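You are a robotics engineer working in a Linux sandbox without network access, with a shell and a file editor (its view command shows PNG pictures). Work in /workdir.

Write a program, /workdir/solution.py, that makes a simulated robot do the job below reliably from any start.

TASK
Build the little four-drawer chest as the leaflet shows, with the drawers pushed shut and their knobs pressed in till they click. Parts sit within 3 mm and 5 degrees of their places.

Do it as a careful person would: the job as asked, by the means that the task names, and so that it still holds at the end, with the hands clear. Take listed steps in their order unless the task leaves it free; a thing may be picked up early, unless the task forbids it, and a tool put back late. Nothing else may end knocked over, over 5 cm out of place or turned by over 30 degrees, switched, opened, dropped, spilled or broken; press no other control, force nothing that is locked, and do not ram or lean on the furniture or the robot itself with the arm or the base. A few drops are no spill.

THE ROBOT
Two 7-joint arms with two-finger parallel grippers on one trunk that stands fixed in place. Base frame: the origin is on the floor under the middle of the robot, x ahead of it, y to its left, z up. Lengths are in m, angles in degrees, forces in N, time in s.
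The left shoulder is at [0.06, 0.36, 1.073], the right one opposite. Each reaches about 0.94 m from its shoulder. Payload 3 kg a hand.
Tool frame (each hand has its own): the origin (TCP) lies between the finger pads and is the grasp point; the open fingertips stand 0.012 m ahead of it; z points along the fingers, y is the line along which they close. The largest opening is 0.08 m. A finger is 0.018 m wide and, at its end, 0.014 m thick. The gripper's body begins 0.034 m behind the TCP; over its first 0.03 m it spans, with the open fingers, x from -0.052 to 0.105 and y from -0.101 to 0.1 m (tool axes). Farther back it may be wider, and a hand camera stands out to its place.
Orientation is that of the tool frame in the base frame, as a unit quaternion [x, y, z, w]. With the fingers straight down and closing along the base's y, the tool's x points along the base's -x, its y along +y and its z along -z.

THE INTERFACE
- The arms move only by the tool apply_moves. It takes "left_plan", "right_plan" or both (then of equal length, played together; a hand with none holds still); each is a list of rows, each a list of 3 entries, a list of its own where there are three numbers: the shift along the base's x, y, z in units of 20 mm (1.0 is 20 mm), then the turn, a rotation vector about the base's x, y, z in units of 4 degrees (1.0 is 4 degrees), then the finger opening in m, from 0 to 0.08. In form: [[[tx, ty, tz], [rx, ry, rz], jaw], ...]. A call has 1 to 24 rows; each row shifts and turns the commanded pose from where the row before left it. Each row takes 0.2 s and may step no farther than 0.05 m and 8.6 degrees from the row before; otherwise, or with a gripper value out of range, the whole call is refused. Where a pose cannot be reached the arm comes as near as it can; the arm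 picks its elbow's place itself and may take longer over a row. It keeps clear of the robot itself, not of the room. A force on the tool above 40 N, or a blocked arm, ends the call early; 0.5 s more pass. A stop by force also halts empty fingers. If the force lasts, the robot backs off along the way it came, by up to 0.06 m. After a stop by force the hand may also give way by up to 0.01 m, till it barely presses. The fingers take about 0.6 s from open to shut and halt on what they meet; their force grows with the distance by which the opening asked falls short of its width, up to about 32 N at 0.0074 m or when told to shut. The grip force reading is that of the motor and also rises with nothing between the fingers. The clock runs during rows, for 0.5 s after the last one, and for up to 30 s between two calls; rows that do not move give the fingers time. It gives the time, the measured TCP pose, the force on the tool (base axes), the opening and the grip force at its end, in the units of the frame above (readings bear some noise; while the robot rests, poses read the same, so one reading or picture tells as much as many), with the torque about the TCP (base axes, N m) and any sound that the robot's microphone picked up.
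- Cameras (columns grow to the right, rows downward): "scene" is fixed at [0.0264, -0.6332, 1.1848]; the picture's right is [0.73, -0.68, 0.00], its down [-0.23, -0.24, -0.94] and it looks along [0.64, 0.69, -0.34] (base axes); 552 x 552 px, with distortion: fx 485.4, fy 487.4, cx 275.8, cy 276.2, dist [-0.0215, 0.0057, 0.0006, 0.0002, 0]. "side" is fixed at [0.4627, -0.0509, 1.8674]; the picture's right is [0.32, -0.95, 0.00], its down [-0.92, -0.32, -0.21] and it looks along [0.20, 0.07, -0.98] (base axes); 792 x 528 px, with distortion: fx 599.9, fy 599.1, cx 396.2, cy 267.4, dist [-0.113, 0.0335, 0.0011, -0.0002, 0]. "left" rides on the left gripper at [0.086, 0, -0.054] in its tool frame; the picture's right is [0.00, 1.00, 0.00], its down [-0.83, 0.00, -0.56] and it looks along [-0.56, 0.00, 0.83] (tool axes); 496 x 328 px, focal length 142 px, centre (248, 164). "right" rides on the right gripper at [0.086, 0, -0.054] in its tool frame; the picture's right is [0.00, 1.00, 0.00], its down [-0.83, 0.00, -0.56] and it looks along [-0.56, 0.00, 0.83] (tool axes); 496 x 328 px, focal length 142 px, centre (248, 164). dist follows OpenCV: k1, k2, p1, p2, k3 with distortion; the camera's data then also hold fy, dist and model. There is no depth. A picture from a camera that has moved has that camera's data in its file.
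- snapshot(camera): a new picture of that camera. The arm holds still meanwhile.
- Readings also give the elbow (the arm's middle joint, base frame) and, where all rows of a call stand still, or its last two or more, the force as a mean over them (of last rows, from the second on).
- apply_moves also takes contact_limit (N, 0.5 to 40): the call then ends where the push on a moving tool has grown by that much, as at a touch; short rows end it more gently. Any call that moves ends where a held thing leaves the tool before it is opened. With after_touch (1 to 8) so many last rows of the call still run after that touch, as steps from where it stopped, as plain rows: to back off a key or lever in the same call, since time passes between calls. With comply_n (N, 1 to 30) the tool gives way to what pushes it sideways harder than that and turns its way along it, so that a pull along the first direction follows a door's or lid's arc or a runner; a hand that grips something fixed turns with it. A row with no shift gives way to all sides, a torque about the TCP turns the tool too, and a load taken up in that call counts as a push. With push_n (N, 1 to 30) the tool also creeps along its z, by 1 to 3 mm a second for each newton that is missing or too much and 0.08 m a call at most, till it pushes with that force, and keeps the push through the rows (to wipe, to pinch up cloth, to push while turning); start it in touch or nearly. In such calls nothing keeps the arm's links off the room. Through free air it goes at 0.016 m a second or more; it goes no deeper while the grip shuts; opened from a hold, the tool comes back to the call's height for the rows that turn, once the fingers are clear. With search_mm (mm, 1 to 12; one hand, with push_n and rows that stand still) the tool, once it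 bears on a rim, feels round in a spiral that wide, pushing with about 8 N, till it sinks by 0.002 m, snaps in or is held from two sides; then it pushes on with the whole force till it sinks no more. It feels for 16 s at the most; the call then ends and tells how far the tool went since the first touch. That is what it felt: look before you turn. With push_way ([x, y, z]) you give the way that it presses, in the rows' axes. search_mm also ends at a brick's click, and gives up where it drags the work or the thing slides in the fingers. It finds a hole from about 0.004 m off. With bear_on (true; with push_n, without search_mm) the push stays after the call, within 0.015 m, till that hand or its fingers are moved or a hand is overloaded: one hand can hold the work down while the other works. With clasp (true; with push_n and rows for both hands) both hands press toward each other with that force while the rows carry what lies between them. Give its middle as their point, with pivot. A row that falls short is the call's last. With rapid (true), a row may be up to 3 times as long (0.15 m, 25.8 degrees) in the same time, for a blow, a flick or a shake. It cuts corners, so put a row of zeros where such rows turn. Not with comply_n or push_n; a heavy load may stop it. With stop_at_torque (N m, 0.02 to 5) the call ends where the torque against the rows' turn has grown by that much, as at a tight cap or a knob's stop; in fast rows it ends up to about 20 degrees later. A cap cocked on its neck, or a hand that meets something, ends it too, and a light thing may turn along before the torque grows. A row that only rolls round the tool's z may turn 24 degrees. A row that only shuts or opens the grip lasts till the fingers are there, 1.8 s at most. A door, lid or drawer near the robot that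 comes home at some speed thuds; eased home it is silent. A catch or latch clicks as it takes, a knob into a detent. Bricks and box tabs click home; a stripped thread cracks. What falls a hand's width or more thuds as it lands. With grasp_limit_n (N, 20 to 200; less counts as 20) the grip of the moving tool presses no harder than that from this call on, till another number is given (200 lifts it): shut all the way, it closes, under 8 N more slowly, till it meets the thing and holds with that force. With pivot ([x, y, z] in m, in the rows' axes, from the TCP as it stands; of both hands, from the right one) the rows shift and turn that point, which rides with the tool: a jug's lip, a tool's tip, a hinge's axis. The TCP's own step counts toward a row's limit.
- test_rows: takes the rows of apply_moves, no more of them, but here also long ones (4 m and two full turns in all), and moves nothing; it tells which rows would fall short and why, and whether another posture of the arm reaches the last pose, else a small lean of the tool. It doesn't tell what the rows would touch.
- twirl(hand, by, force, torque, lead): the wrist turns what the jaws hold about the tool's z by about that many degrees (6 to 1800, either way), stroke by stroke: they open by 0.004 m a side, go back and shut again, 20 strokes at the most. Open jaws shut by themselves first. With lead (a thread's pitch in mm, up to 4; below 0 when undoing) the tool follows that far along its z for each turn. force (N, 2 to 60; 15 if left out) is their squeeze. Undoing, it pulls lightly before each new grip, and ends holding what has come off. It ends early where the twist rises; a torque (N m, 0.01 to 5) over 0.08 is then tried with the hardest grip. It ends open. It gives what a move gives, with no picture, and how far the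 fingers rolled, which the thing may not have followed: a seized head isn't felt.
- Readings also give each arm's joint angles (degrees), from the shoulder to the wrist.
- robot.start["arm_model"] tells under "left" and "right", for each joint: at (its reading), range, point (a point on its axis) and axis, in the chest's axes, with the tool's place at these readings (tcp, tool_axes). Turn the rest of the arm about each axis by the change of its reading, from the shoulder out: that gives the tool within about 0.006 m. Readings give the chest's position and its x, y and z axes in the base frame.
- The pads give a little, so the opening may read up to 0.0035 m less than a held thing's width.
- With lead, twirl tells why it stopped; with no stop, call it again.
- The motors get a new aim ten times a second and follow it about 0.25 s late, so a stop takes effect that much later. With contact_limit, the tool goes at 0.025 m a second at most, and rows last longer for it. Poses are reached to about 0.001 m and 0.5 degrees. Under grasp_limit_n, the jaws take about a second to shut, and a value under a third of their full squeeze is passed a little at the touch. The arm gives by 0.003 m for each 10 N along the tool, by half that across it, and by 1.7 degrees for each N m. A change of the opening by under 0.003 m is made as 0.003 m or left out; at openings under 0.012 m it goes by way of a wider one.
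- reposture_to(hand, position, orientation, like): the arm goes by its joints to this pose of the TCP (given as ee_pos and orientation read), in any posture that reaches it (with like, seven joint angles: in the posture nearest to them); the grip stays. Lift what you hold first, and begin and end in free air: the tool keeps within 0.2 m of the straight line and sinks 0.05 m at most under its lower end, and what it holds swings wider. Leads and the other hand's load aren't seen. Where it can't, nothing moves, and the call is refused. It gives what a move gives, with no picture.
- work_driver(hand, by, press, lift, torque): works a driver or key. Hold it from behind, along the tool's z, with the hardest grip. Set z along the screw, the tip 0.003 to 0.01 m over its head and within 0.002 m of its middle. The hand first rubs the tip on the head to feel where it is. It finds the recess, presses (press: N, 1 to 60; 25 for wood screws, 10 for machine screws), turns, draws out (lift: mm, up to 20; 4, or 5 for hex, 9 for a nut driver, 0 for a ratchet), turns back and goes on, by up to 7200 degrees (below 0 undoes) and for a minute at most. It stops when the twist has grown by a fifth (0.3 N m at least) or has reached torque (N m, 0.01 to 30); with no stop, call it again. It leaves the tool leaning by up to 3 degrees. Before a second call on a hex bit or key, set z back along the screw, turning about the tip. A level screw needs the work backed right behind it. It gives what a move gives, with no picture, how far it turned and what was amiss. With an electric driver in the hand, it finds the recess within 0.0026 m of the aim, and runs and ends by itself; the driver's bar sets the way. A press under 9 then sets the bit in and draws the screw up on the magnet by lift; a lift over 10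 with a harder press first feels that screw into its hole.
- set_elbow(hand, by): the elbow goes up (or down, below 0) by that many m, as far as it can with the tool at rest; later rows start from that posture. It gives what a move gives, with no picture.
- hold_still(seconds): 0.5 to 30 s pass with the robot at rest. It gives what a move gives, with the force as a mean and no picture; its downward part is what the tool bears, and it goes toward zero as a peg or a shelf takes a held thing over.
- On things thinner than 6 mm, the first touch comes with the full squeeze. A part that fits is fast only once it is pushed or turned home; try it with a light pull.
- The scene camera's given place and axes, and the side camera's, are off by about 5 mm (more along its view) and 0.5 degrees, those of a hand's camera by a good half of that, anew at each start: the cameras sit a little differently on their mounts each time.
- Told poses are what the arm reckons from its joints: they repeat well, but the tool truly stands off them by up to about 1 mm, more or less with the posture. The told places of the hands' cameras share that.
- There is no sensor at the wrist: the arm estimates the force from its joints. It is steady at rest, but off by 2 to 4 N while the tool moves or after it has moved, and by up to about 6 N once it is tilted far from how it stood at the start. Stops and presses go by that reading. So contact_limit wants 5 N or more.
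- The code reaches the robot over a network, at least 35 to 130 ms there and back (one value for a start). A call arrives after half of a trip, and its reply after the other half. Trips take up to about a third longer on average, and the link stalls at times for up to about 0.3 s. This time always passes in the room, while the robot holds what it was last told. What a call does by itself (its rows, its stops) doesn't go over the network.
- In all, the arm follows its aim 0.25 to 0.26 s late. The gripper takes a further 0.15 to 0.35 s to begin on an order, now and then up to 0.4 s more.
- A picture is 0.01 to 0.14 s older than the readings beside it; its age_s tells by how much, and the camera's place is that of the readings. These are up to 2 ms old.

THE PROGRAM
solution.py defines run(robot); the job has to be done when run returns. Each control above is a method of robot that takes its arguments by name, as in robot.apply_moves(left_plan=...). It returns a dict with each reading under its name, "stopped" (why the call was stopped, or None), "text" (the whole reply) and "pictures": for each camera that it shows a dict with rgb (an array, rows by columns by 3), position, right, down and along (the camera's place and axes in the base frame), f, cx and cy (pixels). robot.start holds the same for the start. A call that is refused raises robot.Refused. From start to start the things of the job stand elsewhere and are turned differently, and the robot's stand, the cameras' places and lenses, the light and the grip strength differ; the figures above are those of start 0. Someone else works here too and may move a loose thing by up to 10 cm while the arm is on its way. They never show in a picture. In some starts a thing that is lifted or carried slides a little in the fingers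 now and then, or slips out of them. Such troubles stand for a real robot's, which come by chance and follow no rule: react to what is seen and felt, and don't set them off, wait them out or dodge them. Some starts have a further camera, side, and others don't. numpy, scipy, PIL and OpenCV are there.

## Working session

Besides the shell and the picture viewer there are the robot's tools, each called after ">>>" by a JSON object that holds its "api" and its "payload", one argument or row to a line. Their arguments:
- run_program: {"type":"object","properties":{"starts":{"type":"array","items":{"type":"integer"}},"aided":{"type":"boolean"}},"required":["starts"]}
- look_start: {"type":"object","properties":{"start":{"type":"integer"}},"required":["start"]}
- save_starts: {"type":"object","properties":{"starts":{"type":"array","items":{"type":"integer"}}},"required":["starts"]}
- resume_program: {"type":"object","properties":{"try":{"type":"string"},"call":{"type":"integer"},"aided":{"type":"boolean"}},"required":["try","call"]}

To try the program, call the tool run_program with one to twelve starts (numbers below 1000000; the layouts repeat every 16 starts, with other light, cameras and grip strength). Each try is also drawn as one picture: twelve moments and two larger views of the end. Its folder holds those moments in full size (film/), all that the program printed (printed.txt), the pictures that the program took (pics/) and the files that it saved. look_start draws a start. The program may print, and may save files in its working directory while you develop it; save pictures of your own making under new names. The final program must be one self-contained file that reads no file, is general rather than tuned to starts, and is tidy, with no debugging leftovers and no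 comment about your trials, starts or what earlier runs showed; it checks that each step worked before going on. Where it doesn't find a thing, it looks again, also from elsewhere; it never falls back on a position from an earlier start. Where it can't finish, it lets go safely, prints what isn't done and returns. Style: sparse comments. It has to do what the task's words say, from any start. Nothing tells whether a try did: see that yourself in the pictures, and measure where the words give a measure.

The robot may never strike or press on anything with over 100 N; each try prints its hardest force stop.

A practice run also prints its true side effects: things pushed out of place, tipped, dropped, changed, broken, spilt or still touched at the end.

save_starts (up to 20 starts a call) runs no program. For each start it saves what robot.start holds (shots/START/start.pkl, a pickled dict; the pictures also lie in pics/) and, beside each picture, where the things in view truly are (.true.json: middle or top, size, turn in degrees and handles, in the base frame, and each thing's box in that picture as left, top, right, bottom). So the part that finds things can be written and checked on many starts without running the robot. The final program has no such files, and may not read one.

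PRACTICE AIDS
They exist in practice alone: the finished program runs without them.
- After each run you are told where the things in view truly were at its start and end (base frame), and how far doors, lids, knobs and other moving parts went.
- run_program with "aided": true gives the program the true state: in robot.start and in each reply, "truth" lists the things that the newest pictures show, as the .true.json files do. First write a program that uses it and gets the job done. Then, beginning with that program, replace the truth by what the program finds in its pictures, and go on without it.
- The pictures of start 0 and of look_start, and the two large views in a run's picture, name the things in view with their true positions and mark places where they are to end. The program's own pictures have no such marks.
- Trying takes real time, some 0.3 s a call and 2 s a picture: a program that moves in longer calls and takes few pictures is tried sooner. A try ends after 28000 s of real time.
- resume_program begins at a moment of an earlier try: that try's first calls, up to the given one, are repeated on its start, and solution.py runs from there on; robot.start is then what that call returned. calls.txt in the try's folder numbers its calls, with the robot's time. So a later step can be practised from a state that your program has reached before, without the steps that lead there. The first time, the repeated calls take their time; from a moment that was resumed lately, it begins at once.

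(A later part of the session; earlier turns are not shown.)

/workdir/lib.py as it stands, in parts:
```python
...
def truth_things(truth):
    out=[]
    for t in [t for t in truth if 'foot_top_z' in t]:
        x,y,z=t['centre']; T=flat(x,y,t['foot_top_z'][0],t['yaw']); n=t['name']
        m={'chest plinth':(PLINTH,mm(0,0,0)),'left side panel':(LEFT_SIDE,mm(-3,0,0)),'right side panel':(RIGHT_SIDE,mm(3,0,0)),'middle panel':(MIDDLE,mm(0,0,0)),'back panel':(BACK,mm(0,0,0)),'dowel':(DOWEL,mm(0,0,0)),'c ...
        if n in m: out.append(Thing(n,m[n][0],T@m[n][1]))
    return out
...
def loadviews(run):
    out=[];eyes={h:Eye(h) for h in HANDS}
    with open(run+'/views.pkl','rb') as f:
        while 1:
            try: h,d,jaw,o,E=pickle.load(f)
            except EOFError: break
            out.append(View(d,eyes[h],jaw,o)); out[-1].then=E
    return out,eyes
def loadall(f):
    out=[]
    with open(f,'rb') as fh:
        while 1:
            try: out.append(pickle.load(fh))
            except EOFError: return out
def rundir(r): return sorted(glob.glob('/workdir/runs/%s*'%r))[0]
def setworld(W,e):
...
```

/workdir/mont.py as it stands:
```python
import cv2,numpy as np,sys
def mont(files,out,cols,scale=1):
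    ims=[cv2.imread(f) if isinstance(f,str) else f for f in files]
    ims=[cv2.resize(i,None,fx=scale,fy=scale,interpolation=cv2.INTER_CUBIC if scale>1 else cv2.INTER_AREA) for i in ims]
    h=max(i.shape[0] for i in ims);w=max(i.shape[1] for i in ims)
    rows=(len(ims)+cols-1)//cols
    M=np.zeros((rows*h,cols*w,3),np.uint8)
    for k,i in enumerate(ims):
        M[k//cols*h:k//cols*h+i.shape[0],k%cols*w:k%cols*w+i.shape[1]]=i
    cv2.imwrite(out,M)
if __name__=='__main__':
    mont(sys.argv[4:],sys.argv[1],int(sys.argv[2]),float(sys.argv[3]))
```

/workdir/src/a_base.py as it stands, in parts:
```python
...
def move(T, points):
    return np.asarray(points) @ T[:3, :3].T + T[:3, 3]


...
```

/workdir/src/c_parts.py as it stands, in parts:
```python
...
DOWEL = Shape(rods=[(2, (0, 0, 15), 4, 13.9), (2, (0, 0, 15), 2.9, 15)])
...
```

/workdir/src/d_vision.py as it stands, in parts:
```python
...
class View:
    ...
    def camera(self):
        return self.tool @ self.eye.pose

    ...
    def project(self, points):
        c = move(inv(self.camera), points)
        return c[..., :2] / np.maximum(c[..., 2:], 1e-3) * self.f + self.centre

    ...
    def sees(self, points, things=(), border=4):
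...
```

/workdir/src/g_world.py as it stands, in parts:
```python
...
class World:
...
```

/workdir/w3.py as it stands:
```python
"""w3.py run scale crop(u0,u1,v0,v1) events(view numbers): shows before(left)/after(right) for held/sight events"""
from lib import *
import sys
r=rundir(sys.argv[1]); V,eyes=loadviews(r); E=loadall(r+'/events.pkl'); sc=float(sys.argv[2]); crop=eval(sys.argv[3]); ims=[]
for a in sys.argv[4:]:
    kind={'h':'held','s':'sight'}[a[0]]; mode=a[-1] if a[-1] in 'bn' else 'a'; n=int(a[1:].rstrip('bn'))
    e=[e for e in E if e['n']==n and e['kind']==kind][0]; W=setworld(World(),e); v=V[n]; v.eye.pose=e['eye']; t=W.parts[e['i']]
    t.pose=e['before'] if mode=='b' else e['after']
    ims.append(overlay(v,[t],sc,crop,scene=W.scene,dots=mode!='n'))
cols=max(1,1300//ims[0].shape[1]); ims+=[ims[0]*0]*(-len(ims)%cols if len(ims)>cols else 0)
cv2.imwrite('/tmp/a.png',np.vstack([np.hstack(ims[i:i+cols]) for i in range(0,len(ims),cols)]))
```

>>> {"api": "run_program", "payload": {
  "starts": [0,2,7,12],
  "aided": true
}}

```text
start 0: the program ran to its end; ended at 831 s after 665 calls; force stops 0; side effects: none; picture: runs/026_start0/film.png
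truly, at the start (base frame, m): chest plinth middle [0.708, 0.043, 0.751], turned 106.0 degrees; left side panel middle [0.637, 0.421, 0.801], turned -92.0 degrees; right side panel middle [0.632, 0.297, 0.801], turned -92.0 degrees; middle panel middle [0.632, 0.359, 0.801], turned -92.0 degrees; back panel middle [0.641, 0.218, 0.797], turned -2.0 degrees; dowel middle [0.738, 0.23, 0.764], turned -51.0 degrees; dowel middle [0.643, 0.185, 0.764], turned 33.0 degrees; chest top middle [0.83, 0.371, 0.768], turned 32.0 degrees; small drawer middle [0.782, -0.121, 0.771], turned -90.0 degrees; small drawer middle [0.782, -0.194, 0.771], turned -90.0 degrees; small drawer middle [0.782, -0.267, 0.771], turned -90.0 degrees; small drawer middle [0.782, -0.34, 0.771], turned -90.0 degrees; drawer knob middle [0.656, -0.12, 0.758], turned -90.0 degrees; drawer knob middle [0.656, -0.193, 0.758], turned -90.0 degrees; drawer knob middle [0.656, -0.266, 0.758], turned -90.0 degrees; drawer knob middle [0.656, -0.339, 0.758], turned -90.0 degrees
truly, at the end (base frame, m): chest plinth middle [0.692, 0.061, 0.751], turned -92.0 degrees; left side panel middle [0.697, 0.125, 0.806], turned -92.0 degrees; right side panel middle [0.693, -0.003, 0.806], turned -92.0 degrees; middle panel middle [0.689, 0.061, 0.806], turned -92.0 degrees; back panel middle [0.739, 0.059, 0.81], turned -92.0 degrees; dowel middle [0.689, -0.006, 0.859], turned -148.0 degrees; dowel middle [0.694, 0.128, 0.859], turned -72.0 degrees; chest top middle [0.691, 0.061, 0.877], turned 88.0 degrees; small drawer middle [0.688, 0.027, 0.835], turned -92.0 degrees; small drawer middle [0.69, 0.095, 0.784], turned -92.0 degrees; small drawer middle [0.688, 0.027, 0.784], turned -92.0 degrees; small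 drawer middle [0.691, 0.095, 0.835], turned -92.0 degrees; drawer knob middle [0.638, 0.096, 0.784], turned -92.0 degrees; drawer knob middle [0.636, 0.029, 0.835], turned -92.0 degrees; drawer knob middle [0.636, 0.029, 0.784], turned -92.0 degrees; drawer knob middle [0.638, 0.097, 0.835], turned -92.0 degrees
ey65 g_p110 pan144 pan173 pan214 pan245 dow282 dow317 top347 dra401 dra442 dra485 dra581 trouble: no way to take a knob
kno655 kno701 kno726 kno814

start 2: the program ran to its end; ended at 737 s after 598 calls; force stops 0; side effects: cc top is still touched; picture: runs/026_start2/film.png
truly, at the start (base frame, m): chest plinth middle [0.829, 0.03, 0.751], turned 175.0 degrees; left side panel middle [0.638, 0.412, 0.801], turned -90.0 degrees; right side panel middle [0.638, 0.288, 0.801], turned -90.0 degrees; middle panel middle [0.635, 0.35, 0.801], turned -90.0 degrees; back panel middle [0.65, 0.21, 0.797], turned 0.0 degrees; dowel middle [0.656, 0.157, 0.755], turned 144.0 degrees; dowel middle [0.676, 0.13, 0.755], turned 128.0 degrees; chest top middle [0.815, 0.331, 0.768], turned 74.0 degrees; small drawer middle [0.782, -0.121, 0.771], turned -90.0 degrees; small drawer middle [0.782, -0.194, 0.771], turned -90.0 degrees; small drawer middle [0.782, -0.267, 0.771], turned -90.0 degrees; small drawer middle [0.782, -0.34, 0.771], turned -90.0 degrees; drawer knob middle [0.656, -0.12, 0.758], turned -90.0 degrees; drawer knob middle [0.656, -0.193, 0.758], turned -90.0 degrees; drawer knob middle [0.656, -0.266, 0.758], turned -90.0 degrees; drawer knob middle [0.656, -0.339, 0.758], turned -90.0 degrees
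truly, at the end (base frame, m): chest plinth middle [0.68, 0.066, 0.751], turned -90.0 degrees; left side panel middle [0.683, 0.13, 0.806], turned -90.0 degrees; right side panel middle [0.683, 0.002, 0.806], turned -90.0 degrees; middle panel middle [0.677, 0.066, 0.806], turned -90.0 degrees; back panel middle [0.727, 0.066, 0.81], turned -90.0 degrees; dowel middle [0.68, 0.133, 0.859], turned 57.0 degrees; dowel middle [0.68, -0.001, 0.859], turned 128.0 degrees; chest top middle [0.41, 0.36, 1.076], turned 180.0 degrees; small drawer middle [0.782, -0.12, 0.771], turned -90.0 degrees; small drawer middle [0.782, -0.193, 0.771], turned -90.0 degrees; small drawer middle [0.782, -0.266, 0.771], turned -90.0 degrees; small drawer middle [0.782, -0.339, 0.771], turned -90.0 degrees; drawer knob middle [0.656, -0.12, 0.758], turned -90.0 degrees; drawer knob middle [0.656, -0.193, 0.758], turned -90.0 degrees; drawer knob middle [0.656, -0.266, 0.758], turned -90.0 degrees; drawer knob middle [0.656, -0.339, 0.758], turned -90.0 degrees
ey65 g_p153 pan192 pan223 pan254 pan284 dow312 dow352 trouble: the plinth is not where it was
trouble: the plinth is not where it was
trouble: the plinth is not where it was
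trouble: the plinth is not where it was
trouble: the plinth is not where it was
trouble: the top is not where it was
trouble: the plinth is not where it was
Not finished: the plinth is not where it was - not fitted: top, drawer, drawer, drawer, drawer, knob, knob, knob, knob

start 7: the program ran to its end; ended at 324 s after 316 calls; force stops 1, the hardest at 40 N; side effects: none; picture: runs/026_start7/film.png
truly, at the start (base frame, m): chest plinth middle [0.825, 0.044, 0.751], turned -88.0 degrees; left side panel middle [0.68, 0.422, 0.801], turned -90.0 degrees; right side panel middle [0.68, 0.298, 0.801], turned -90.0 degrees; middle panel middle [0.677, 0.36, 0.801], turned -90.0 degrees; back panel middle [0.692, 0.22, 0.797], turned 0.0 degrees; dowel middle [0.774, 0.16, 0.755], turned 43.0 degrees; dowel middle [0.686, 0.199, 0.764], turned -132.0 degrees; chest top middle [0.872, 0.327, 0.768], turned 174.0 degrees; small drawer middle [0.832, -0.121, 0.771], turned -90.0 degrees; small drawer middle [0.832, -0.194, 0.771], turned -90.0 degrees; small drawer middle [0.832, -0.267, 0.771], turned -90.0 degrees; small drawer middle [0.832, -0.34, 0.771], turned -90.0 degrees; drawer knob middle [0.706, -0.12, 0.758], turned -90.0 degrees; drawer knob middle [0.706, -0.193, 0.758], turned -90.0 degrees; drawer knob middle [0.706, -0.266, 0.758], turned -90.0 degrees; drawer knob middle [0.706, -0.339, 0.758], turned -90.0 degrees
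truly, at the end (base frame, m): chest plinth middle [0.732, 0.071, 0.751], turned -90.0 degrees; left side panel middle [0.735, 0.135, 0.806], turned -90.0 degrees; right side panel middle [0.736, 0.007, 0.806], turned -90.0 degrees; middle panel middle [0.729, 0.072, 0.806], turned -90.0 degrees; back panel middle [0.779, 0.071, 0.81], turned -89.0 degrees; dowel middle [0.757, 0.168, 0.744], turned 90.0 degrees; dowel middle [0.686, 0.199, 0.764], turned -132.0 degrees; chest top middle [0.872, 0.327, 0.768], turned 174.0 degrees; small drawer middle [0.832, -0.121, 0.771], turned -90.0 degrees; small drawer middle [0.832, -0.194, 0.771], turned -90.0 degrees; small drawer middle [0.832, -0.267, 0.771], turned -90.0 degrees; small drawer middle [0.832, -0.34, 0.771], turned -90.0 degrees; drawer knob middle [0.706, -0.12, 0.758], turned -90.0 degrees; drawer knob middle [0.706, -0.193, 0.758], turned -90.0 degrees; drawer knob middle [0.706, -0.266, 0.758], turned -90.0 degrees; drawer knob middle [0.706, -0.339, 0.758], turned -90.0 degrees
ey64 g_p98 pan132 pan161 pan201 pan230 trouble: no way to fit the dowel
trouble: no way to fit the dowel
trouble: no way to fit the dowel
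trouble: the fingers missed the dowel
trouble: no way to fit the dowel
trouble: no way to fit the dowel
trouble: no way to fit the dowel
Not finished: no way to fit the dowel - not fitted: dowel, dowel, top, drawer, drawer, drawer, drawer, knob, knob, knob, knob

start 12: the program ran to its end; ended at 1139 s after 944 calls; force stops 0; side effects: cc knob0 is still touched; picture: runs/026_start12/film.png
truly, at the start (base frame, m): chest plinth middle [0.754, -0.084, 0.751], turned -177.0 degrees; left side panel middle [0.638, 0.312, 0.801], turned -90.0 degrees; right side panel middle [0.638, 0.188, 0.801], turned -90.0 degrees; middle panel middle [0.635, 0.25, 0.801], turned -90.0 degrees; back panel middle [0.65, 0.11, 0.797], turned 0.0 degrees; dowel middle [0.838, 0.051, 0.755], turned -35.0 degrees; chest top middle [0.83, 0.247, 0.768], turned 11.0 degrees; small drawer middle [0.782, -0.221, 0.771], turned -90.0 degrees; small drawer middle [0.782, -0.294, 0.771], turned -90.0 degrees; small drawer middle [0.782, -0.367, 0.771], turned -90.0 degrees; small drawer middle [0.782, -0.44, 0.771], turned -90.0 degrees; drawer knob middle [0.656, -0.22, 0.758], turned -90.0 degrees; drawer knob middle [0.656, -0.293, 0.758], turned -90.0 degrees; drawer knob middle [0.656, -0.366, 0.758], turned -90.0 degrees; drawer knob middle [0.656, -0.439, 0.758], turned -90.0 degrees; panel rack middle [0.72, 0.215, 0.758], turned -90.0 degrees
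truly, at the end (base frame, m): chest plinth middle [0.69, -0.036, 0.751], turned -90.0 degrees; left side panel middle [0.692, 0.028, 0.806], turned -90.0 degrees; right side panel middle [0.693, -0.1, 0.806], turned -90.0 degrees; middle panel middle [0.686, -0.036, 0.806], turned -90.0 degrees; back panel middle [0.737, -0.036, 0.81], turned -90.0 degrees; dowel middle [0.689, 0.031, 0.859], turned -123.0 degrees; dowel middle [0.689, -0.104, 0.86], turned -100.0 degrees; chest top middle [0.688, -0.036, 0.877], turned -90.0 degrees; small drawer middle [0.687, -0.069, 0.835], turned -90.0 degrees; small drawer middle [0.687, -0.003, 0.784], turned -90.0 degrees; small drawer middle [0.687, -0.07, 0.784], turned -90.0 degrees; small drawer middle [0.687, -0.002, 0.835], turned -90.0 degrees; drawer knob middle [0.408, -0.36, 1.083], turned 83.0 degrees; drawer knob middle [0.656, -0.293, 0.758], turned -90.0 degrees; drawer knob middle [0.656, -0.366, 0.758], turned -90.0 degrees; drawer knob middle [0.656, -0.439, 0.758], turned -90.0 degrees
ey63 g_p132 pan172 pan199 pan228 pan257 trouble: the dowel is not where it was
trouble: the dowel has been moved
dow319 trouble: no way to fit the dowel
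trouble: the dowel has been moved
trouble: the dowel is not where it was
dow479 trouble: the top slipped out of the fingers
top531 dra584 dra630 dra678 dra772 trouble: no way to take a knob
trouble: the knob does not click in
trouble: the knob does not click in
trouble: the right hand did not get to its place
trouble: the right hand did not get to its place
trouble: the right hand did not get to its place
trouble: the right hand did not get to its place
Not finished: the right hand did not get to its place - not fitted: knob, knob, knob, knob
```

```bash
cd /workdir; echo "--- start 2"; python3 tv.py 026_start2 352 440 | cut -c1-140 | head -40; echo "--- start 7"; python3 tv.py 026_start7 228 330 | cut -c1-140 | head -50
```

```text
--- start 2
#S v56 top m0.83 [814.8 330.8 748.4] r[74.4] T[0.2 0.2 0.6]
#S v57 top m0.79 [814.9 330.6 748.2] r[74.3] T[0.1 0.4 0.8]
366.2 l n6 {cl: 6} [814.7 330 781.2] r[179.9 -0.2 -105.7] F[0.7 0.1 -0.7] w398 
#H v58 top m0.65 off [1 -0.1 0] r[0.1 -0.3 0.1] T[0 -0.1 0.8]
# TROUBLE the plinth is not where it was
#S v58 plinth m0.30 [680 66.5 739.4] r[-90.3] T[-0 -0.5 0.6]
#H v59 top m0.64 off [1.1 -0.1 0] r[0.2 -0.3 0.1] T[-0.8 0.2 0.9]
388.3 l n1 [814.9 330 791.5] r[-179.8 -0.6 -105.6] F[-0.8 1.6 -2.1] w139 
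389.6 l n4 {cl: 5} [814.3 329.9 781.6] r[-179.8 -0.5 -105.6] F[0 0.5 -1.2] w139 TOUCH4
#S v60 top m0.78 [814.5 330.1 748.4] r[74.5] T[0.5 -0.1 0.6]
#S v64 top m0.76 [814.4 330.1 748.3] r[74.5] T[0.6 -0.1 0.7]
#S v65 top m0.74 [814.3 329.9 748.3] r[74.5] T[0.7 0.1 0.7]
418.8 l n6 {cl: 6} [814.6 330.1 781.2] r[-179.9 0.1 -105.4] F[0.9 1.5 2.2] w401 
#H v66 top m0.64 off [0.4 -0.1 0.1] r[0.1 0.2 0.1] T[-0.5 -0.5 0.9]
#S v66 plinth m1.00 [674.6 68.3 739.3] r[-90.1] T[5.4 -2.3 0.7]
#H v67 top m0.63 off [0.4 -0.1 0.2] r[0.2 0.1 0.1] T[0 -0.1 0.4]
# TROUBLE the plinth is not where it was
#S v67 plinth m0.33 [674.6 68.3 739.3] r[-90.1] T[5.4 -2.3 0.7]
--- start 7
# # fit_dowel
# TROUBLE no way to fit the dowel
# TROUBLE no way to fit the dowel
# TROUBLE no way to fit the dowel
#S v52 dowel m0.64 [942.4 -419.9 739.6] r[9.5] T[-185.4 587.9 -10.6]
#S v53 dowel m0.51 [943.1 -419.8 739.6] r[-1.4] T[-186.1 587.8 -10.6]
281.5 r n6 {cl: 6} [943.1 -419.4 770.8] r[180 36.1 -170.8] F[-0.8 0.5 -0.3] w242 
# TROUBLE the fingers missed the dowel
# TROUBLE no way to fit the dowel
306.5 r n12 [817.1 -485 899] r[-177.6 9.8 -153.4] F[-0.3 1.1 -0.6] w800 stopped in row 7 (right hand): the force on the tool passed its limi
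# TROUBLE no way to fit the dowel
# TROUBLE no way to fit the dowel
```

View /workdir/runs/026_start0/film.png

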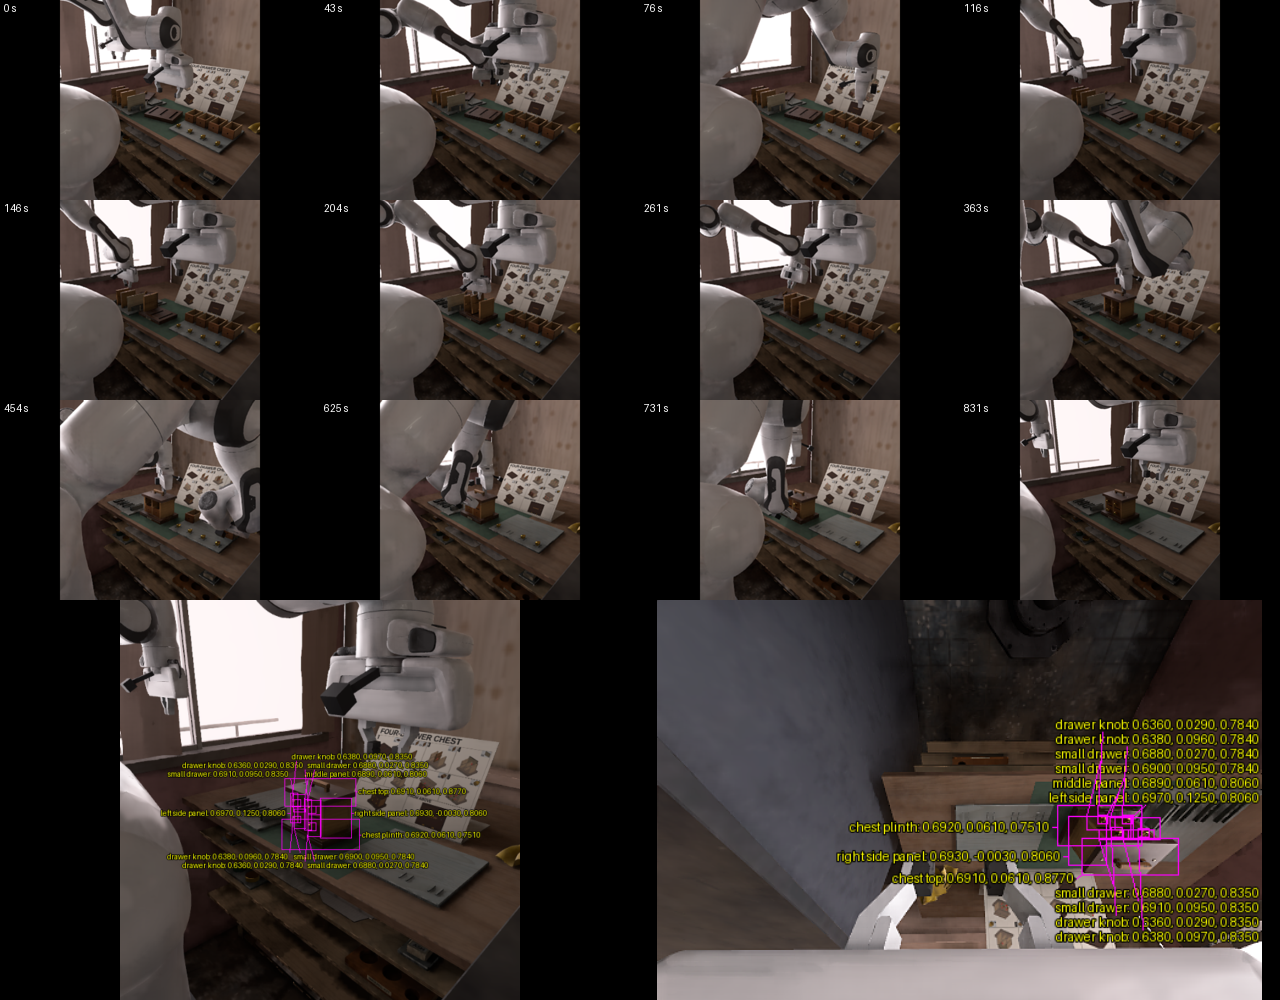

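```bash
cd /workdir && python3 w3.py 026_start2 2 "(90,400,20,270)" s58 s66 s67n s55 && cp /tmp/a.png /tmp/b.png; python3 tv.py 026_start7 60 100 | cut -c1-140 | head -30; python3 - <<'E'
from lib import *
E=loadall(rundir('026_start7')+'/events.pkl')
last=None
for e in E:
    d=sorted(tuple(t['centre']) for t in e['truth'] or [] if t['name']=='dowel')
    if d!=last: print(e['n'],round(e['t']),d,[None if p[0] is None else np.round(p[0][:3,3],3).tolist() for p in e['parts'][5:7]]); last=d
    if e['t']>235: break
E
```

```text
# # bring_plinth
79.7 l n2 [410.4 360.3 1059.5] r[-180 0.1 -179.4] F[-0.5 0.3 0.5] w800 
82.7 l repos n0 {hand: left} [694.2 44.5 1060.1] r[180 30 91.8] F[-2.2 0.4 0.9] w800 
#S v15 plinth m0.64 [825.7 44.3 739.4] r[-88.1] T[-0.7 -0.3 0.6]
#S v16 plinth m0.59 [825 44.2 739.6] r[-88.1] T[-0 -0.2 0.4]
89.4 l n1 [821.4 45.2 779.5] r[179.9 30 91.7] F[-1 -0.8 -0.6] w550 
90.8 l n3 {cl: 6} [821.7 45.2 771.4] r[180 30 91.8] F[-3.1 2.6 4.4] w550 TOUCH3
92.0 l n3 {p: 8} [822.4 45 771.3] r[-179.9 30.3 91.8] F[-5.2 0.5 8.3] w551 
96.7 l n20 {p: 8} [728.3 69.2 771.4] r[179.9 30.3 90.1] F[3.3 -2.9 8] w541 
#S v17 plinth m0.50 [732.2 68.2 739.6] r[-89.8] T[0.8 -0.2 0.4]
# # fit_panel
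15 86 [(0.686, 0.199, 0.764), (0.774, 0.16, 0.755)] [[0.951, -0.435, 0.74], [0.936, -0.42, 0.74]]
17 98 [(0.686, 0.199, 0.764), (0.758, 0.165, 0.744)] [[0.951, -0.435, 0.74], [0.936, -0.42, 0.74]]
24 128 [(0.686, 0.199, 0.764), (0.758, 0.167, 0.744)] [[0.951, -0.435, 0.74], [0.936, -0.42, 0.74]]
37 196 [(0.686, 0.199, 0.764), (0.757, 0.168, 0.744)] [[0.951, -0.435, 0.74], [0.936, -0.42, 0.74]]
```

View /tmp/b.png

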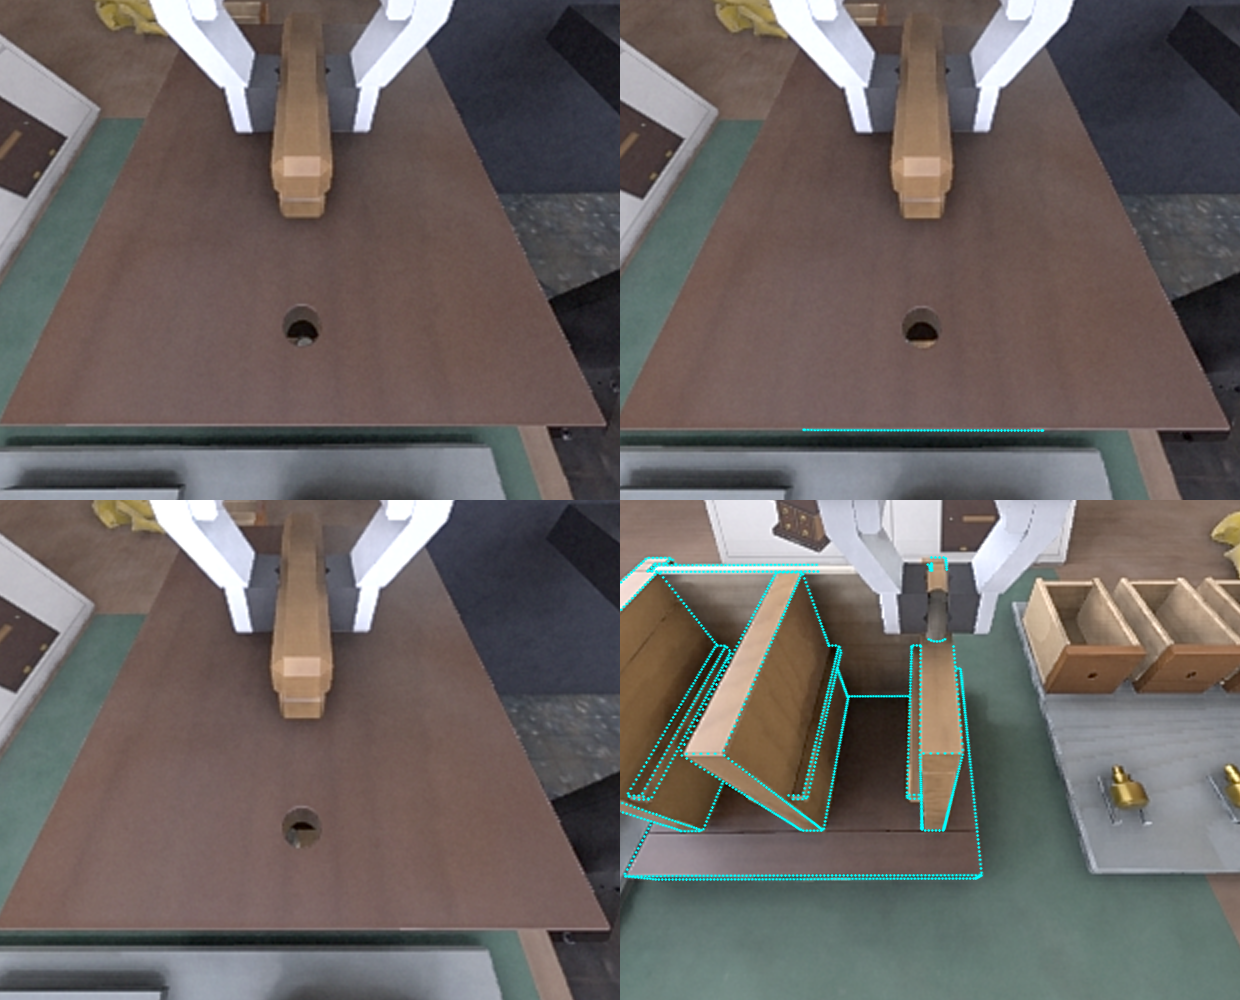

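```bash
cd /workdir && cat > w5.py <<'E'
"""dowel crops in the survey views of runs"""
from lib import *
import sys
rows=[]
for r in sys.argv[1:]:
    r=rundir(r); V,eyes=loadviews(r); E=loadall(r+'/events.pkl')[0]
    for h in eyes: eyes[h].pose=[v for v in V if v.eye.hand==h][-1].then
    W=setworld(World(),E)
    ds=[t for t in truth_things(E['truth']) if t.shape is DOWEL]
    for d in ds:
        c=move(d.pose,(0,0,0.015)); pts=move(d.pose,DOWEL.points)
        best=sorted(V[2:15],key=lambda v:-v.sees(pts,[t for t in W.scene if t.shape is not DOWEL]).sum()/np.linalg.norm(v.camera[:3,3]-c)**2)[:6]
        ims=[]
        for v in best:
            u,w=v.project(c); im=cv2.getRectSubPix(v.rgb,(40,32),(float(u),float(w)))
            ims.append(cv2.resize(np.clip(255*(im[::-1,::-1,::-1]/255)**0.75,0,255).astype(np.uint8),None,fx=5,fy=5,interpolation=cv2.INTER_CUBIC))
        rows.append(np.hstack(ims))
cv2.imwrite('/tmp/a.png',np.vstack(rows))
E
python3 w5.py 026_start7 026_start2 026_start12
```

```text
(no output)
```

View /tmp/a.png

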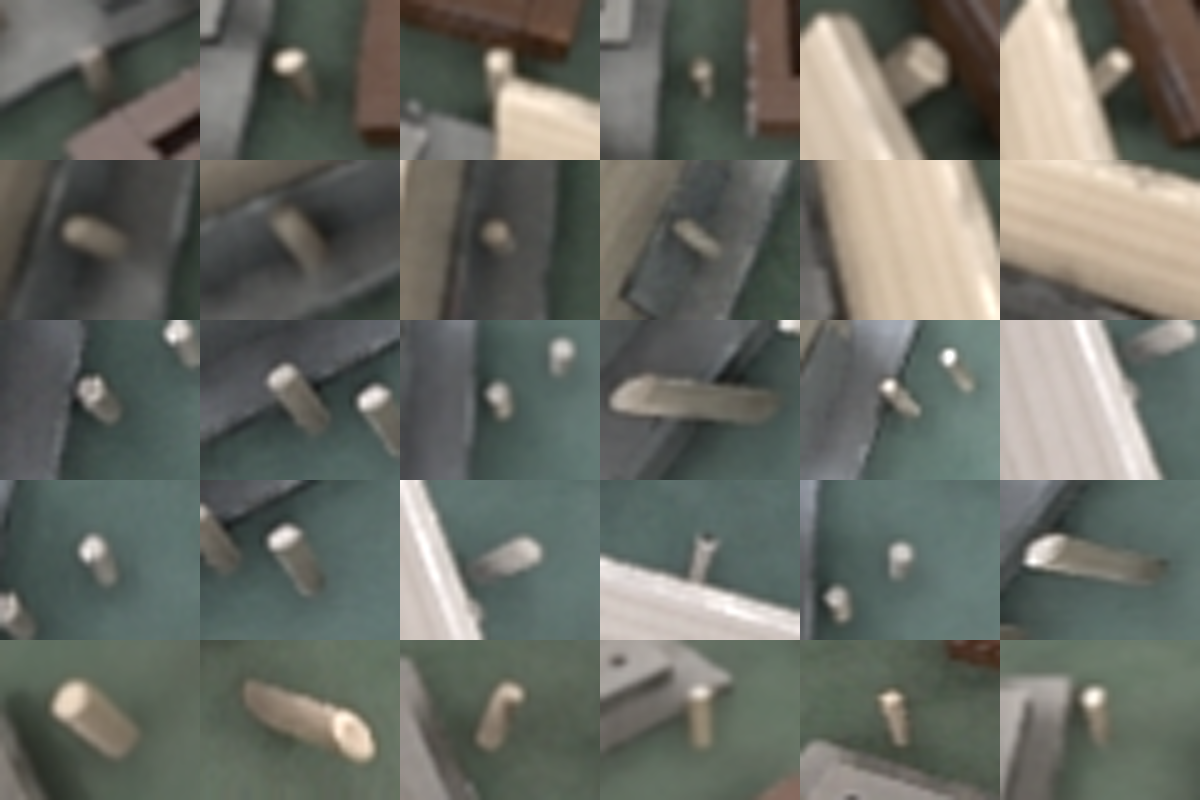

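```bash
cd /workdir && python3 tv.py 026_start12 257 480 | grep -E "^#|slip|left the|cl" | grep -v "#S v.* plinth" | cut -c1-125 | head -60; python3 tv.py 026_start12 484 500 all| cut -c1-150 | head -14
```

```text
# # fit_dowel
#S v42 dowel m0.55 [893 -520.9 739.9] r[-2.2] T[-304 311.9 0.1]
# TROUBLE the dowel is not where it was
#S v43 dowel m0.26 [893 -520.9 739.9] r[-2.2] T[-304 311.9 0.1]
#S v47 dowel m0.57 [923.9 -563.7 739.9] r[-9.3] T[-334.9 354.7 0.1]
# TROUBLE the dowel has been moved
#S v48 dowel m1.00 [590 -209.3 739.8] r[-0] T[-1 0.3 0.2]
#S v49 dowel m0.91 [589.6 -209 739.7] r[-0] T[-0.6 0 0.3]
299.7 r n5 {cl: 6} [589.9 -208.5 771.6] r[180 0.1 180] F[-1 0.4 -0.4] w238 
#H v50 dowel m0.96 off [-0.3 -0 0.3] r[0] T[0.4 -0.3 -0.1]
#H v51 dowel m0.96 off [-0.3 0 0.3] r[0] T[-0.1 -0.5 0.8]
312.1 r n2 {cl: 6} [683.1 34.1 890.9] r[-180 -0.2 88.7] F[-1.7 -1.2 -0.9] w070 
313.9 r n5 {cl: 6} [683.1 35.1 874.7] r[180 0 88.7] F[-0.5 -1.1 0] w070 TOUCH5
#H v52 dowel m0.94 off [-0.3 0 0.3] r[0] T[-0.3 0.3 0.6]
# # fit_dowel
# TROUBLE no way to fit the dowel
#S v56 dowel m0.59 [895.2 -510.2 739.9] r[1] T[-212.2 545.2 104.1]
# TROUBLE the dowel has been moved
#S v57 dowel m0.63 [894.8 -509.5 739.9] r[1.7] T[-211.8 544.5 104.1]
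# TROUBLE the dowel is not where it was
#S v58 dowel m0.41 [894.8 -509.5 739.9] r[1.7] T[-211.8 544.5 104.1]
#S v73 dowel m0.91 [645.2 133.2 748.9] r[3.7] T[-1.2 0.8 0.1]
#S v74 dowel m1.00 [645.6 133.5 748.9] r[3.7] T[-1.6 0.5 0.1]
417.0 l n5 {cl: 6} [645.9 134 780.1] r[-179.9 -0.1 93.6] F[-1 -0.5 1] w235 
#H v75 dowel m0.87 off [0 -0.8 -0.1] r[0] T[-0.7 0.5 -0.3]
#H v76 dowel m0.81 off [0 -1.4 -0.5] r[0] T[0.7 -0.1 -0.1]
#H v77 dowel m0.58 off [0 -1.5 -0.5] r[0] T[-0.2 0.4 0]
430.3 l n2 {cl: 6} [683.5 -99.7 892.6] r[179.9 0.1 -1.1] F[-0.2 -0.6 0] w070 
431.4 l n5 {cl: 6} [683.6 -100.3 889.1] r[179.9 0.1 -1.1] F[-0.1 0 -0.1] w070 TOUCH3
434.1 l n1 {cl: 6} [685.1 -100 889] r[179.7 -0.1 -1.1] F[-1 0.1 0.1] w070 
435.1 l n4 {cl: 6} [685.1 -100.3 889] r[179.7 -0.1 -1.1] F[-0.3 0.4 -0.8] w070 TOUCH3
437.8 l n1 {cl: 6} [681.1 -99 889] r[179.8 -0.1 -1.1] F[0.6 -1 -0.2] w070 
439.0 l n4 {cl: 6} [682.3 -99.4 884.3] r[179.7 -0.1 -1.1] F[-1.1 -0.7 -1] w070 TOUCH4
440.2 l n3 {cl: 15} [682.6 -101.3 881.3] r[179.5 -0.2 -1.1] F[-5.2 0.1 13.3] w070 
#H v78 dowel m0.82 off [0.1 -0.9 4.4] r[0] T[-0.5 0.5 -4.7]
#H v79 dowel m0.88 off [0.1 -1.8 -0.9] r[0] T[0.2 0.6 0.4]
#H v80 dowel m0.85 off [0.1 -2 -0.9] r[0] T[1.1 0.4 1.1]
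447.3 l n2 {cl: 6} [684.8 -101.1 893.9] r[-179.8 -0.2 -0.7] F[-0.7 0.5 -1.4] w070 
448.6 l n5 {cl: 6} [684.8 -101.6 888.5] r[-179.8 -0.2 -0.7] F[-1.1 0.5 -0.4] w070 TOUCH4
451.3 l n1 {cl: 6} [686.4 -99.5 888.7] r[-179.9 -0.2 -0.7] F[-0.8 0 -0.9] w070 
452.4 l n4 {cl: 6} [686.4 -100.1 888.4] r[-179.8 -0.2 -0.7] F[-0.4 -0.2 -0.5] w070 TOUCH3
455.0 l n1 {cl: 6} [683.6 -99.7 888] r[-179.7 0.1 -0.8] F[0 -0.9 -0.7] w070 
456.2 l n4 {cl: 6} [682.6 -100.9 887.7] r[-179.7 0 -0.8] F[-0.2 -1.1 -0.4] w070 TOUCH3
458.8 l n1 {cl: 6} [684.6 -100.7 888.7] r[-179.7 0 -0.8] F[-1.1 -0.2 -2.2] w070 
459.9 l n4 {cl: 6} [684.3 -100.9 888.3] r[-179.7 0 -0.8] F[-1 0 -1.7] w070 TOUCH3
462.5 l n1 {cl: 6} [685 -99 887.9] r[179.9 -0.1 -0.9] F[0.1 -3.5 0.4] w070 
463.6 l n4 {cl: 6} [685 -99 887.9] r[-179.9 -0.1 -0.8] F[0.2 -1.2 -1.2] w070 TOUCH3
466.2 l n1 {cl: 6} [687.8 -99.2 887.8] r[179.9 -0.1 -1] F[-2.4 -0.2 -0.1] w070 
467.3 l n4 {cl: 6} [688 -99.8 887.9] r[179.8 -0.2 -1] F[-1.3 0 -0.7] w070 TOUCH3
470.1 l n2 {cl: 6} [681.5 -99.2 887.8] r[179.9 -0.1 -1] F[0.1 0.5 -2.5] w070 
471.2 l n4 {cl: 6} [681.2 -99.9 886.3] r[179.9 -0.1 -1] F[0 -0.3 -1.7] w070 TOUCH3
473.3 l n2 {cl: 15} [682.6 -100.8 876.6] r[179.5 -0.6 -1] F[-0.5 -0.8 12.8] w070 
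#H v81 dowel m0.90 off [0.1 0.2 0.3] r[0.1 0 0] T[-1.6 0.4 -0.6]
# # fit_top
484.8 l n5 [830.9 247.1 809.3] r[-180 0.2 11.3] F[-0.4 -0.1 0] w400 
#S v83 top m0.85 [831 246.7 749] r[-169] T[-1 0.3 -0]
486.8 l n6 {cl: 6} [830.5 247.2 781.9] r[-179.9 0.2 11.3] F[-0.4 -0.3 0.2] w400 
487.9 l n1 [830.5 247.2 782] r[-179.9 0.1 11.3] F[-0.8 0.4 2.2] w140 
488.9 l n2 [830.6 247.3 782] r[-180 0.1 11.3] F[0.3 0.4 0.7] w140 
490.4 l n5 [831.2 246.9 793.7] r[-179.9 0.2 11.3] F[-1 -0.4 -3.8] w140 
# TROUBLE the top slipped out of the fingers
496.4 l n18 [765.1 247 949.3] r[179.8 10 119.8] F[-1 0 -0.6] w800 
499.5 l n12 [765.3 247.4 950.4] r[-179.9 9.9 179.9] F[-1.6 0.8 -2] w800 
```

```bash
cd /workdir && python3 tv.py 026_start12 424 477 | grep -v "n[12] {cl: 6" | cut -c1-115 | head -60; python3 w3.py 026_start12 6 "(215,280,150,225)" h75 h77 h78n h80 h81n s77
```

```text
#H v75 dowel m0.87 off [0 -0.8 -0.1] r[0] T[-0.7 0.5 -0.3]
#S v75 plinth m0.87 [683.1 -32.9 740] r[-91] T[-1.1 -0.1 -0]
#H v76 dowel m0.81 off [0 -1.4 -0.5] r[0] T[0.7 -0.1 -0.1]
#S v76 plinth m0.86 [683.3 -33.1 740.3] r[-90.9] T[-1.3 0.1 -0.3]
#H v77 dowel m0.58 off [0 -1.5 -0.5] r[0] T[-0.2 0.4 0]
#S v77 plinth m0.89 [683.6 -32.9 740.5] r[-90.9] T[-1.6 -0.1 -0.5]
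431.4 l n5 {cl: 6} [683.6 -100.3 889.1] r[179.9 0.1 -1.1] F[-0.1 0 -0.1] w070 TOUCH3
432.6 l n3 {p: 9} [683.7 -101.2 889.1] r[179.7 -0.1 -1.1] F[-3 0.1 9.8] w070 
433.3 l n1 [683.8 -100.1 889.1] r[179.5 -0.2 -1.1] F[-1.2 -0.9 3.2] w070 
435.1 l n4 {cl: 6} [685.1 -100.3 889] r[179.7 -0.1 -1.1] F[-0.3 0.4 -0.8] w070 TOUCH3
436.3 l n3 {p: 9} [685.4 -100.7 889.1] r[179.7 -0.3 -1.1] F[-3.9 1.1 10] w070 
437.0 l n1 [685.7 -100.6 889.1] r[179.7 -0.2 -1.1] F[-1.2 0.1 3.1] w070 
439.0 l n4 {cl: 6} [682.3 -99.4 884.3] r[179.7 -0.1 -1.1] F[-1.1 -0.7 -1] w070 TOUCH4
440.2 l n3 {cl: 15} [682.6 -101.3 881.3] r[179.5 -0.2 -1.1] F[-5.2 0.1 13.3] w070 
441.3 l n3 {p: 12} [682.8 -101.6 881.3] r[179.5 -0.2 -1.1] F[-4.4 -0.1 11.6] w070 
#H v78 dowel m0.82 off [0.1 -0.9 4.4] r[0] T[-0.5 0.5 -4.7]
#S v78 plinth m0.78 [683.6 -33.3 740.5] r[-91] T[-1.6 0.3 -0.5]
#H v79 dowel m0.88 off [0.1 -1.8 -0.9] r[0] T[0.2 0.6 0.4]
#S v79 plinth m0.83 [683.4 -32.9 740.5] r[-90.9] T[-1.4 -0.1 -0.5]
#H v80 dowel m0.85 off [0.1 -2 -0.9] r[0] T[1.1 0.4 1.1]
#S v80 plinth m0.78 [683.5 -33.2 740.5] r[-90.8] T[-1.5 0.2 -0.5]
448.6 l n5 {cl: 6} [684.8 -101.6 888.5] r[-179.8 -0.2 -0.7] F[-1.1 0.5 -0.4] w070 TOUCH4
449.8 l n3 {p: 9} [684.2 -102.1 888] r[-179.9 -0.3 -0.7] F[-4.1 1.4 7.5] w070 
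450.5 l n1 [684.6 -101.6 888.2] r[-179.9 -0.2 -0.7] F[-2.1 0.8 2.5] w070 
452.4 l n4 {cl: 6} [686.4 -100.1 888.4] r[-179.8 -0.2 -0.7] F[-0.4 -0.2 -0.5] w070 TOUCH3
453.6 l n3 {p: 9} [685.7 -101 888] r[-180 -0.3 -0.8] F[-3.5 -0.8 8] w070 
454.3 l n1 [686.2 -100.7 888] r[-179.8 -0.1 -0.8] F[-1.4 -1.4 2.2] w070 
456.2 l n4 {cl: 6} [682.6 -100.9 887.7] r[-179.7 0 -0.8] F[-0.2 -1.1 -0.4] w070 TOUCH3
457.3 l n3 {p: 9} [682.7 -101.1 887.5] r[-179.8 0 -0.8] F[-4.5 -0.4 7] w070 
458.1 l n1 [683.1 -100.7 887.7] r[-179.8 0.1 -0.9] F[-2.2 -1.1 1.8] w070 
459.9 l n4 {cl: 6} [684.3 -100.9 888.3] r[-179.7 0 -0.8] F[-1 0 -1.7] w070 TOUCH3
461.0 l n3 {p: 9} [683.9 -102.3 887.4] r[-179.9 -0.1 -0.9] F[-5.2 -0.2 7.7] w070 
461.8 l n1 [684.3 -101.8 887.6] r[-179.9 -0.1 -0.9] F[-3.1 -0.9 2.4] w070 
463.6 l n4 {cl: 6} [685 -99 887.9] r[-179.9 -0.1 -0.8] F[0.2 -1.2 -1.2] w070 TOUCH3
464.7 l n3 {p: 9} [684 -99.8 887.2] r[179.9 -0.2 -1] F[-4.2 -0.4 7.6] w070 
465.5 l n1 [684.4 -99.4 887.5] r[179.8 -0.1 -1] F[-1.9 0 2.8] w070 
467.3 l n4 {cl: 6} [688 -99.8 887.9] r[179.8 -0.2 -1] F[-1.3 0 -0.7] w070 TOUCH3
468.4 l n3 {p: 9} [687.6 -100.6 887.5] r[179.8 -0.2 -1] F[-5.4 0.8 8.7] w070 
469.2 l n1 [688 -100.1 887.7] r[179.8 -0.1 -1] F[-3.4 0.4 3.5] w070 
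471.2 l n4 {cl: 6} [681.2 -99.9 886.3] r[179.9 -0.1 -1] F[0 -0.3 -1.7] w070 TOUCH3
472.4 l n3 {p: 9} [682.6 -100.3 880.6] r[179.7 -0.5 -1] F[-0.8 0.5 7.5] w070 
473.3 l n2 {cl: 15} [682.6 -100.8 876.6] r[179.5 -0.6 -1] F[-0.5 -0.8 12.8] w070 
474.5 l n3 {p: 12} [682.7 -101.3 876.6] r[179.7 -0.5 -1] F[-2.3 -0.2 11.2] w070 
#H v81 dowel m0.90 off [0.1 0.2 0.3] r[0.1 0 0] T[-1.6 0.4 -0.6]
#S v81 plinth m0.72 [683.9 -33.5 740.5] r[-90.9] T[-0.9 0.5 -0.5]
```

View /tmp/a.png

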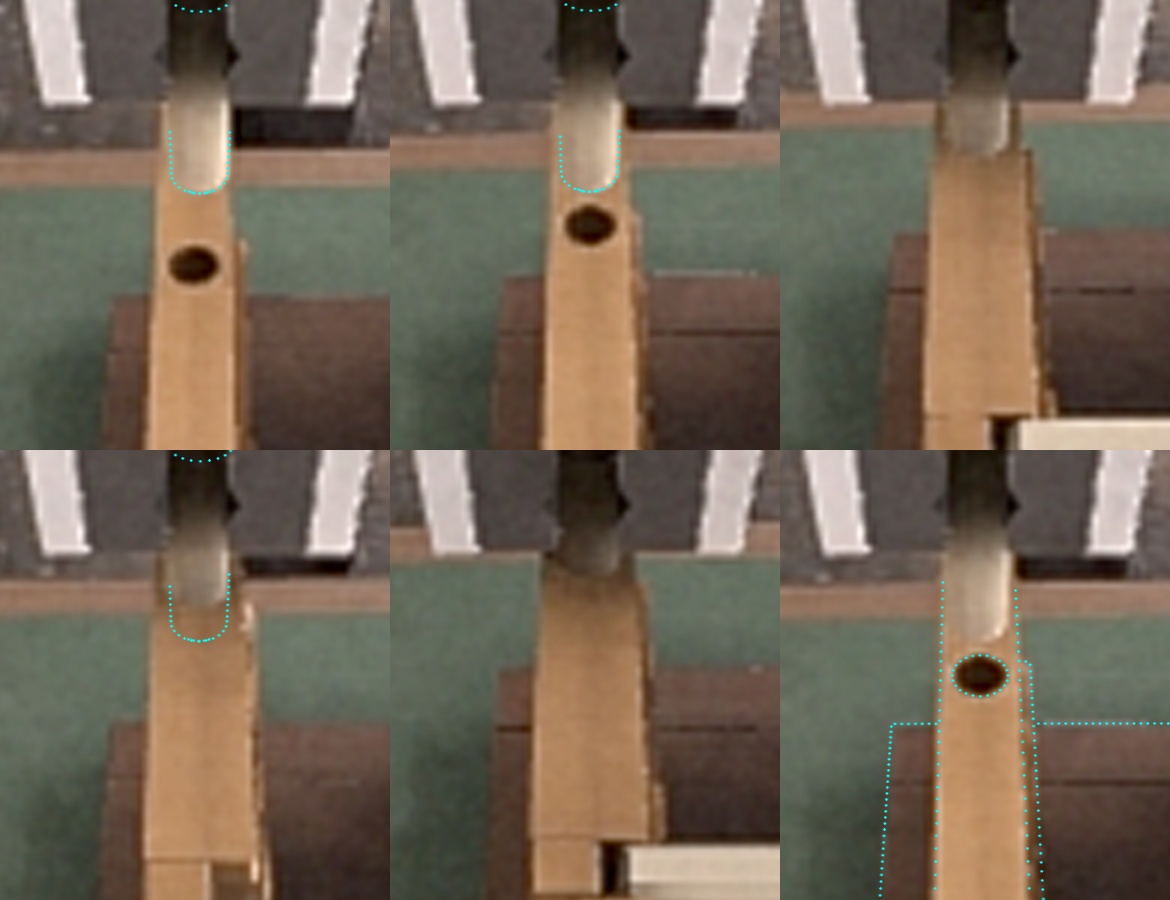

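```bash
cd /workdir && python3 tv.py 026_start12 678 830 all | grep -v "#S v.* plinth" | awk 'length>0' | sed 's/F\[[^]]*\] //' | cut -c1-120 | grep -E "repos|^#|cl|bear|reach|set_e" | head -70
```

```text
680.3 r set_e n0 {hand: right, by: 0.25} [573 0.9 838.8] r[179.8 -47 -1.3] w000 right hand out of reach, approached as f
690.0 l repos n0 {hand: left} [409.7 359.5 1089.8] r[-179.9 0.1 179.9] w000 
#S v108 drawer m0.73 [782.1 -220.1 748.6] r[-89.8] T[-1.1 -0.9 0.6]
#S v109 drawer m0.81 [782.1 -219.6 748.6] r[-89.8] T[-1.1 -1.4 0.7]
699.2 r n5 {cl: 6} [739.7 -220 792.9] r[180 0.2 -90] w260 
#H v110 drawer m0.77 off [0.1 -0 0.9] r[0.1 0.1 -0] T[-0.4 -0.7 0.4]
707.9 r n4 {cl: 5} [740.4 -293.5 792.2] r[180 0.2 -90] w088 TOUCH4
#S v111 drawer m0.76 [782.7 -293.9 748.7] r[-90.2] T[-0.7 -1.1 0.6]
722.7 l repos n0 {hand: left} [644.6 -37 1059.7] r[-179.9 -0.2 -31.4] w000 
728.7 l n3 {cl: 6} [730 -36.4 885.3] r[-179.9 0.1 -31] w000 TOUCH3
730.1 l n4 {p: 26, bear_on: True} [730.8 -37.2 885.3] r[180 -0.4 -31] w000 
#S v113 drawer m0.85 [783 -294.5 748.5] r[-89.7] T[-1 -0.5 0.8]
#S v114 drawer m0.71 [783 -294.8 748.3] r[-90] T[-1 -0.2 0.9]
743.1 r n8 {cl: 6} [739.2 -295.2 789.4] r[179.8 -47.2 0.5] w587 
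#H v115 drawer m0.57 off [0.2 0.1 -0.2] r[-0 0.1 -0.2] T[-0.6 -0.2 0.9]
#H v116 drawer m0.58 off [0.3 0.1 -0.3] r[-0 0.1 -0.4] T[-0.6 -0.2 0.5]
758.3 r n3 {cl: 6} [543.7 -65.7 854.6] r[179.6 -47 -0.8] w535 
760.0 r n6 {cl: 6} [569.8 -65.9 854.6] r[179.7 -47 -0.7] w535 
762.0 r n7 {cl: 10} [598.9 -66.5 854.9] r[179.8 -46.9 -0.7] w535 
770.8 r n12 {cl: 7} [623 -67.6 838.6] r[-179.9 -47 -1] w000 TOUCH12
# # fit_knob
# TROUBLE no way to take a knob
787.3 l n3 {cl: 6} [730.1 -35.6 884.9] r[-179.9 0.4 -31] w000 TOUCH3
788.6 l n4 {p: 26, bear_on: True} [730.9 -36.8 885.1] r[180 0.1 -31] w000 
789.6 r set_e n0 {hand: right, by: 0.25} [408.6 -360.3 1089.6] r[179.8 0.1 179.8] w000 right hand out of reach, approach
#S v119 knob m0.81 [656.6 -219.8 757.9] r[-90.5] T[-0.6 -0.2 0.1]
#S v120 knob m0.72 [657.1 -220.3 757.9] r[-90.4] T[-1.1 0.3 0.1]
802.8 r n6 {cl: 6} [645.4 -219.8 769.5] r[179.9 -47 -0.6] w300 
#H v121 knob m0.67 off [-0.1 0.6 -0.2] r[0] T[-1.4 0.2 1]
#H v122 knob m0.74 off [-0.1 -0.4 -5.9] r[0.2 0 -0] T[-0 0.1 6.1]
#H v123 knob m0.71 off [0 -0.5 -5.6] r[0.3 0 -0] T[-0.1 0.6 6.2]
#H v124 knob m0.68 off [0.1 -0.5 -5.4] r[0.4 0 -0] T[0.3 0.2 6]
819.2 r n6 {cl: 6} [613.9 -69.1 851.4] r[-179.9 -46.9 -1] w165 
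820.3 r n3 {cl: 6} [615.6 -69 851.2] r[-179.8 -46.7 -1.1] w165 TOUCH3
822.9 r n1 {cl: 6} [613.4 -69.2 852.8] r[-179.8 -46.7 -1.1] w165 
824.0 r n4 {cl: 6} [615.5 -69.6 852.5] r[-179.8 -46.7 -1.1] w165 TOUCH3
826.6 r n1 {cl: 6} [612.8 -68.8 849.7] r[-179.9 -46.5 -1] w165 
827.7 r n3 {cl: 6} [616.1 -68.6 848.8] r[-179.8 -46.5 -1.1] w165 TOUCH3
```

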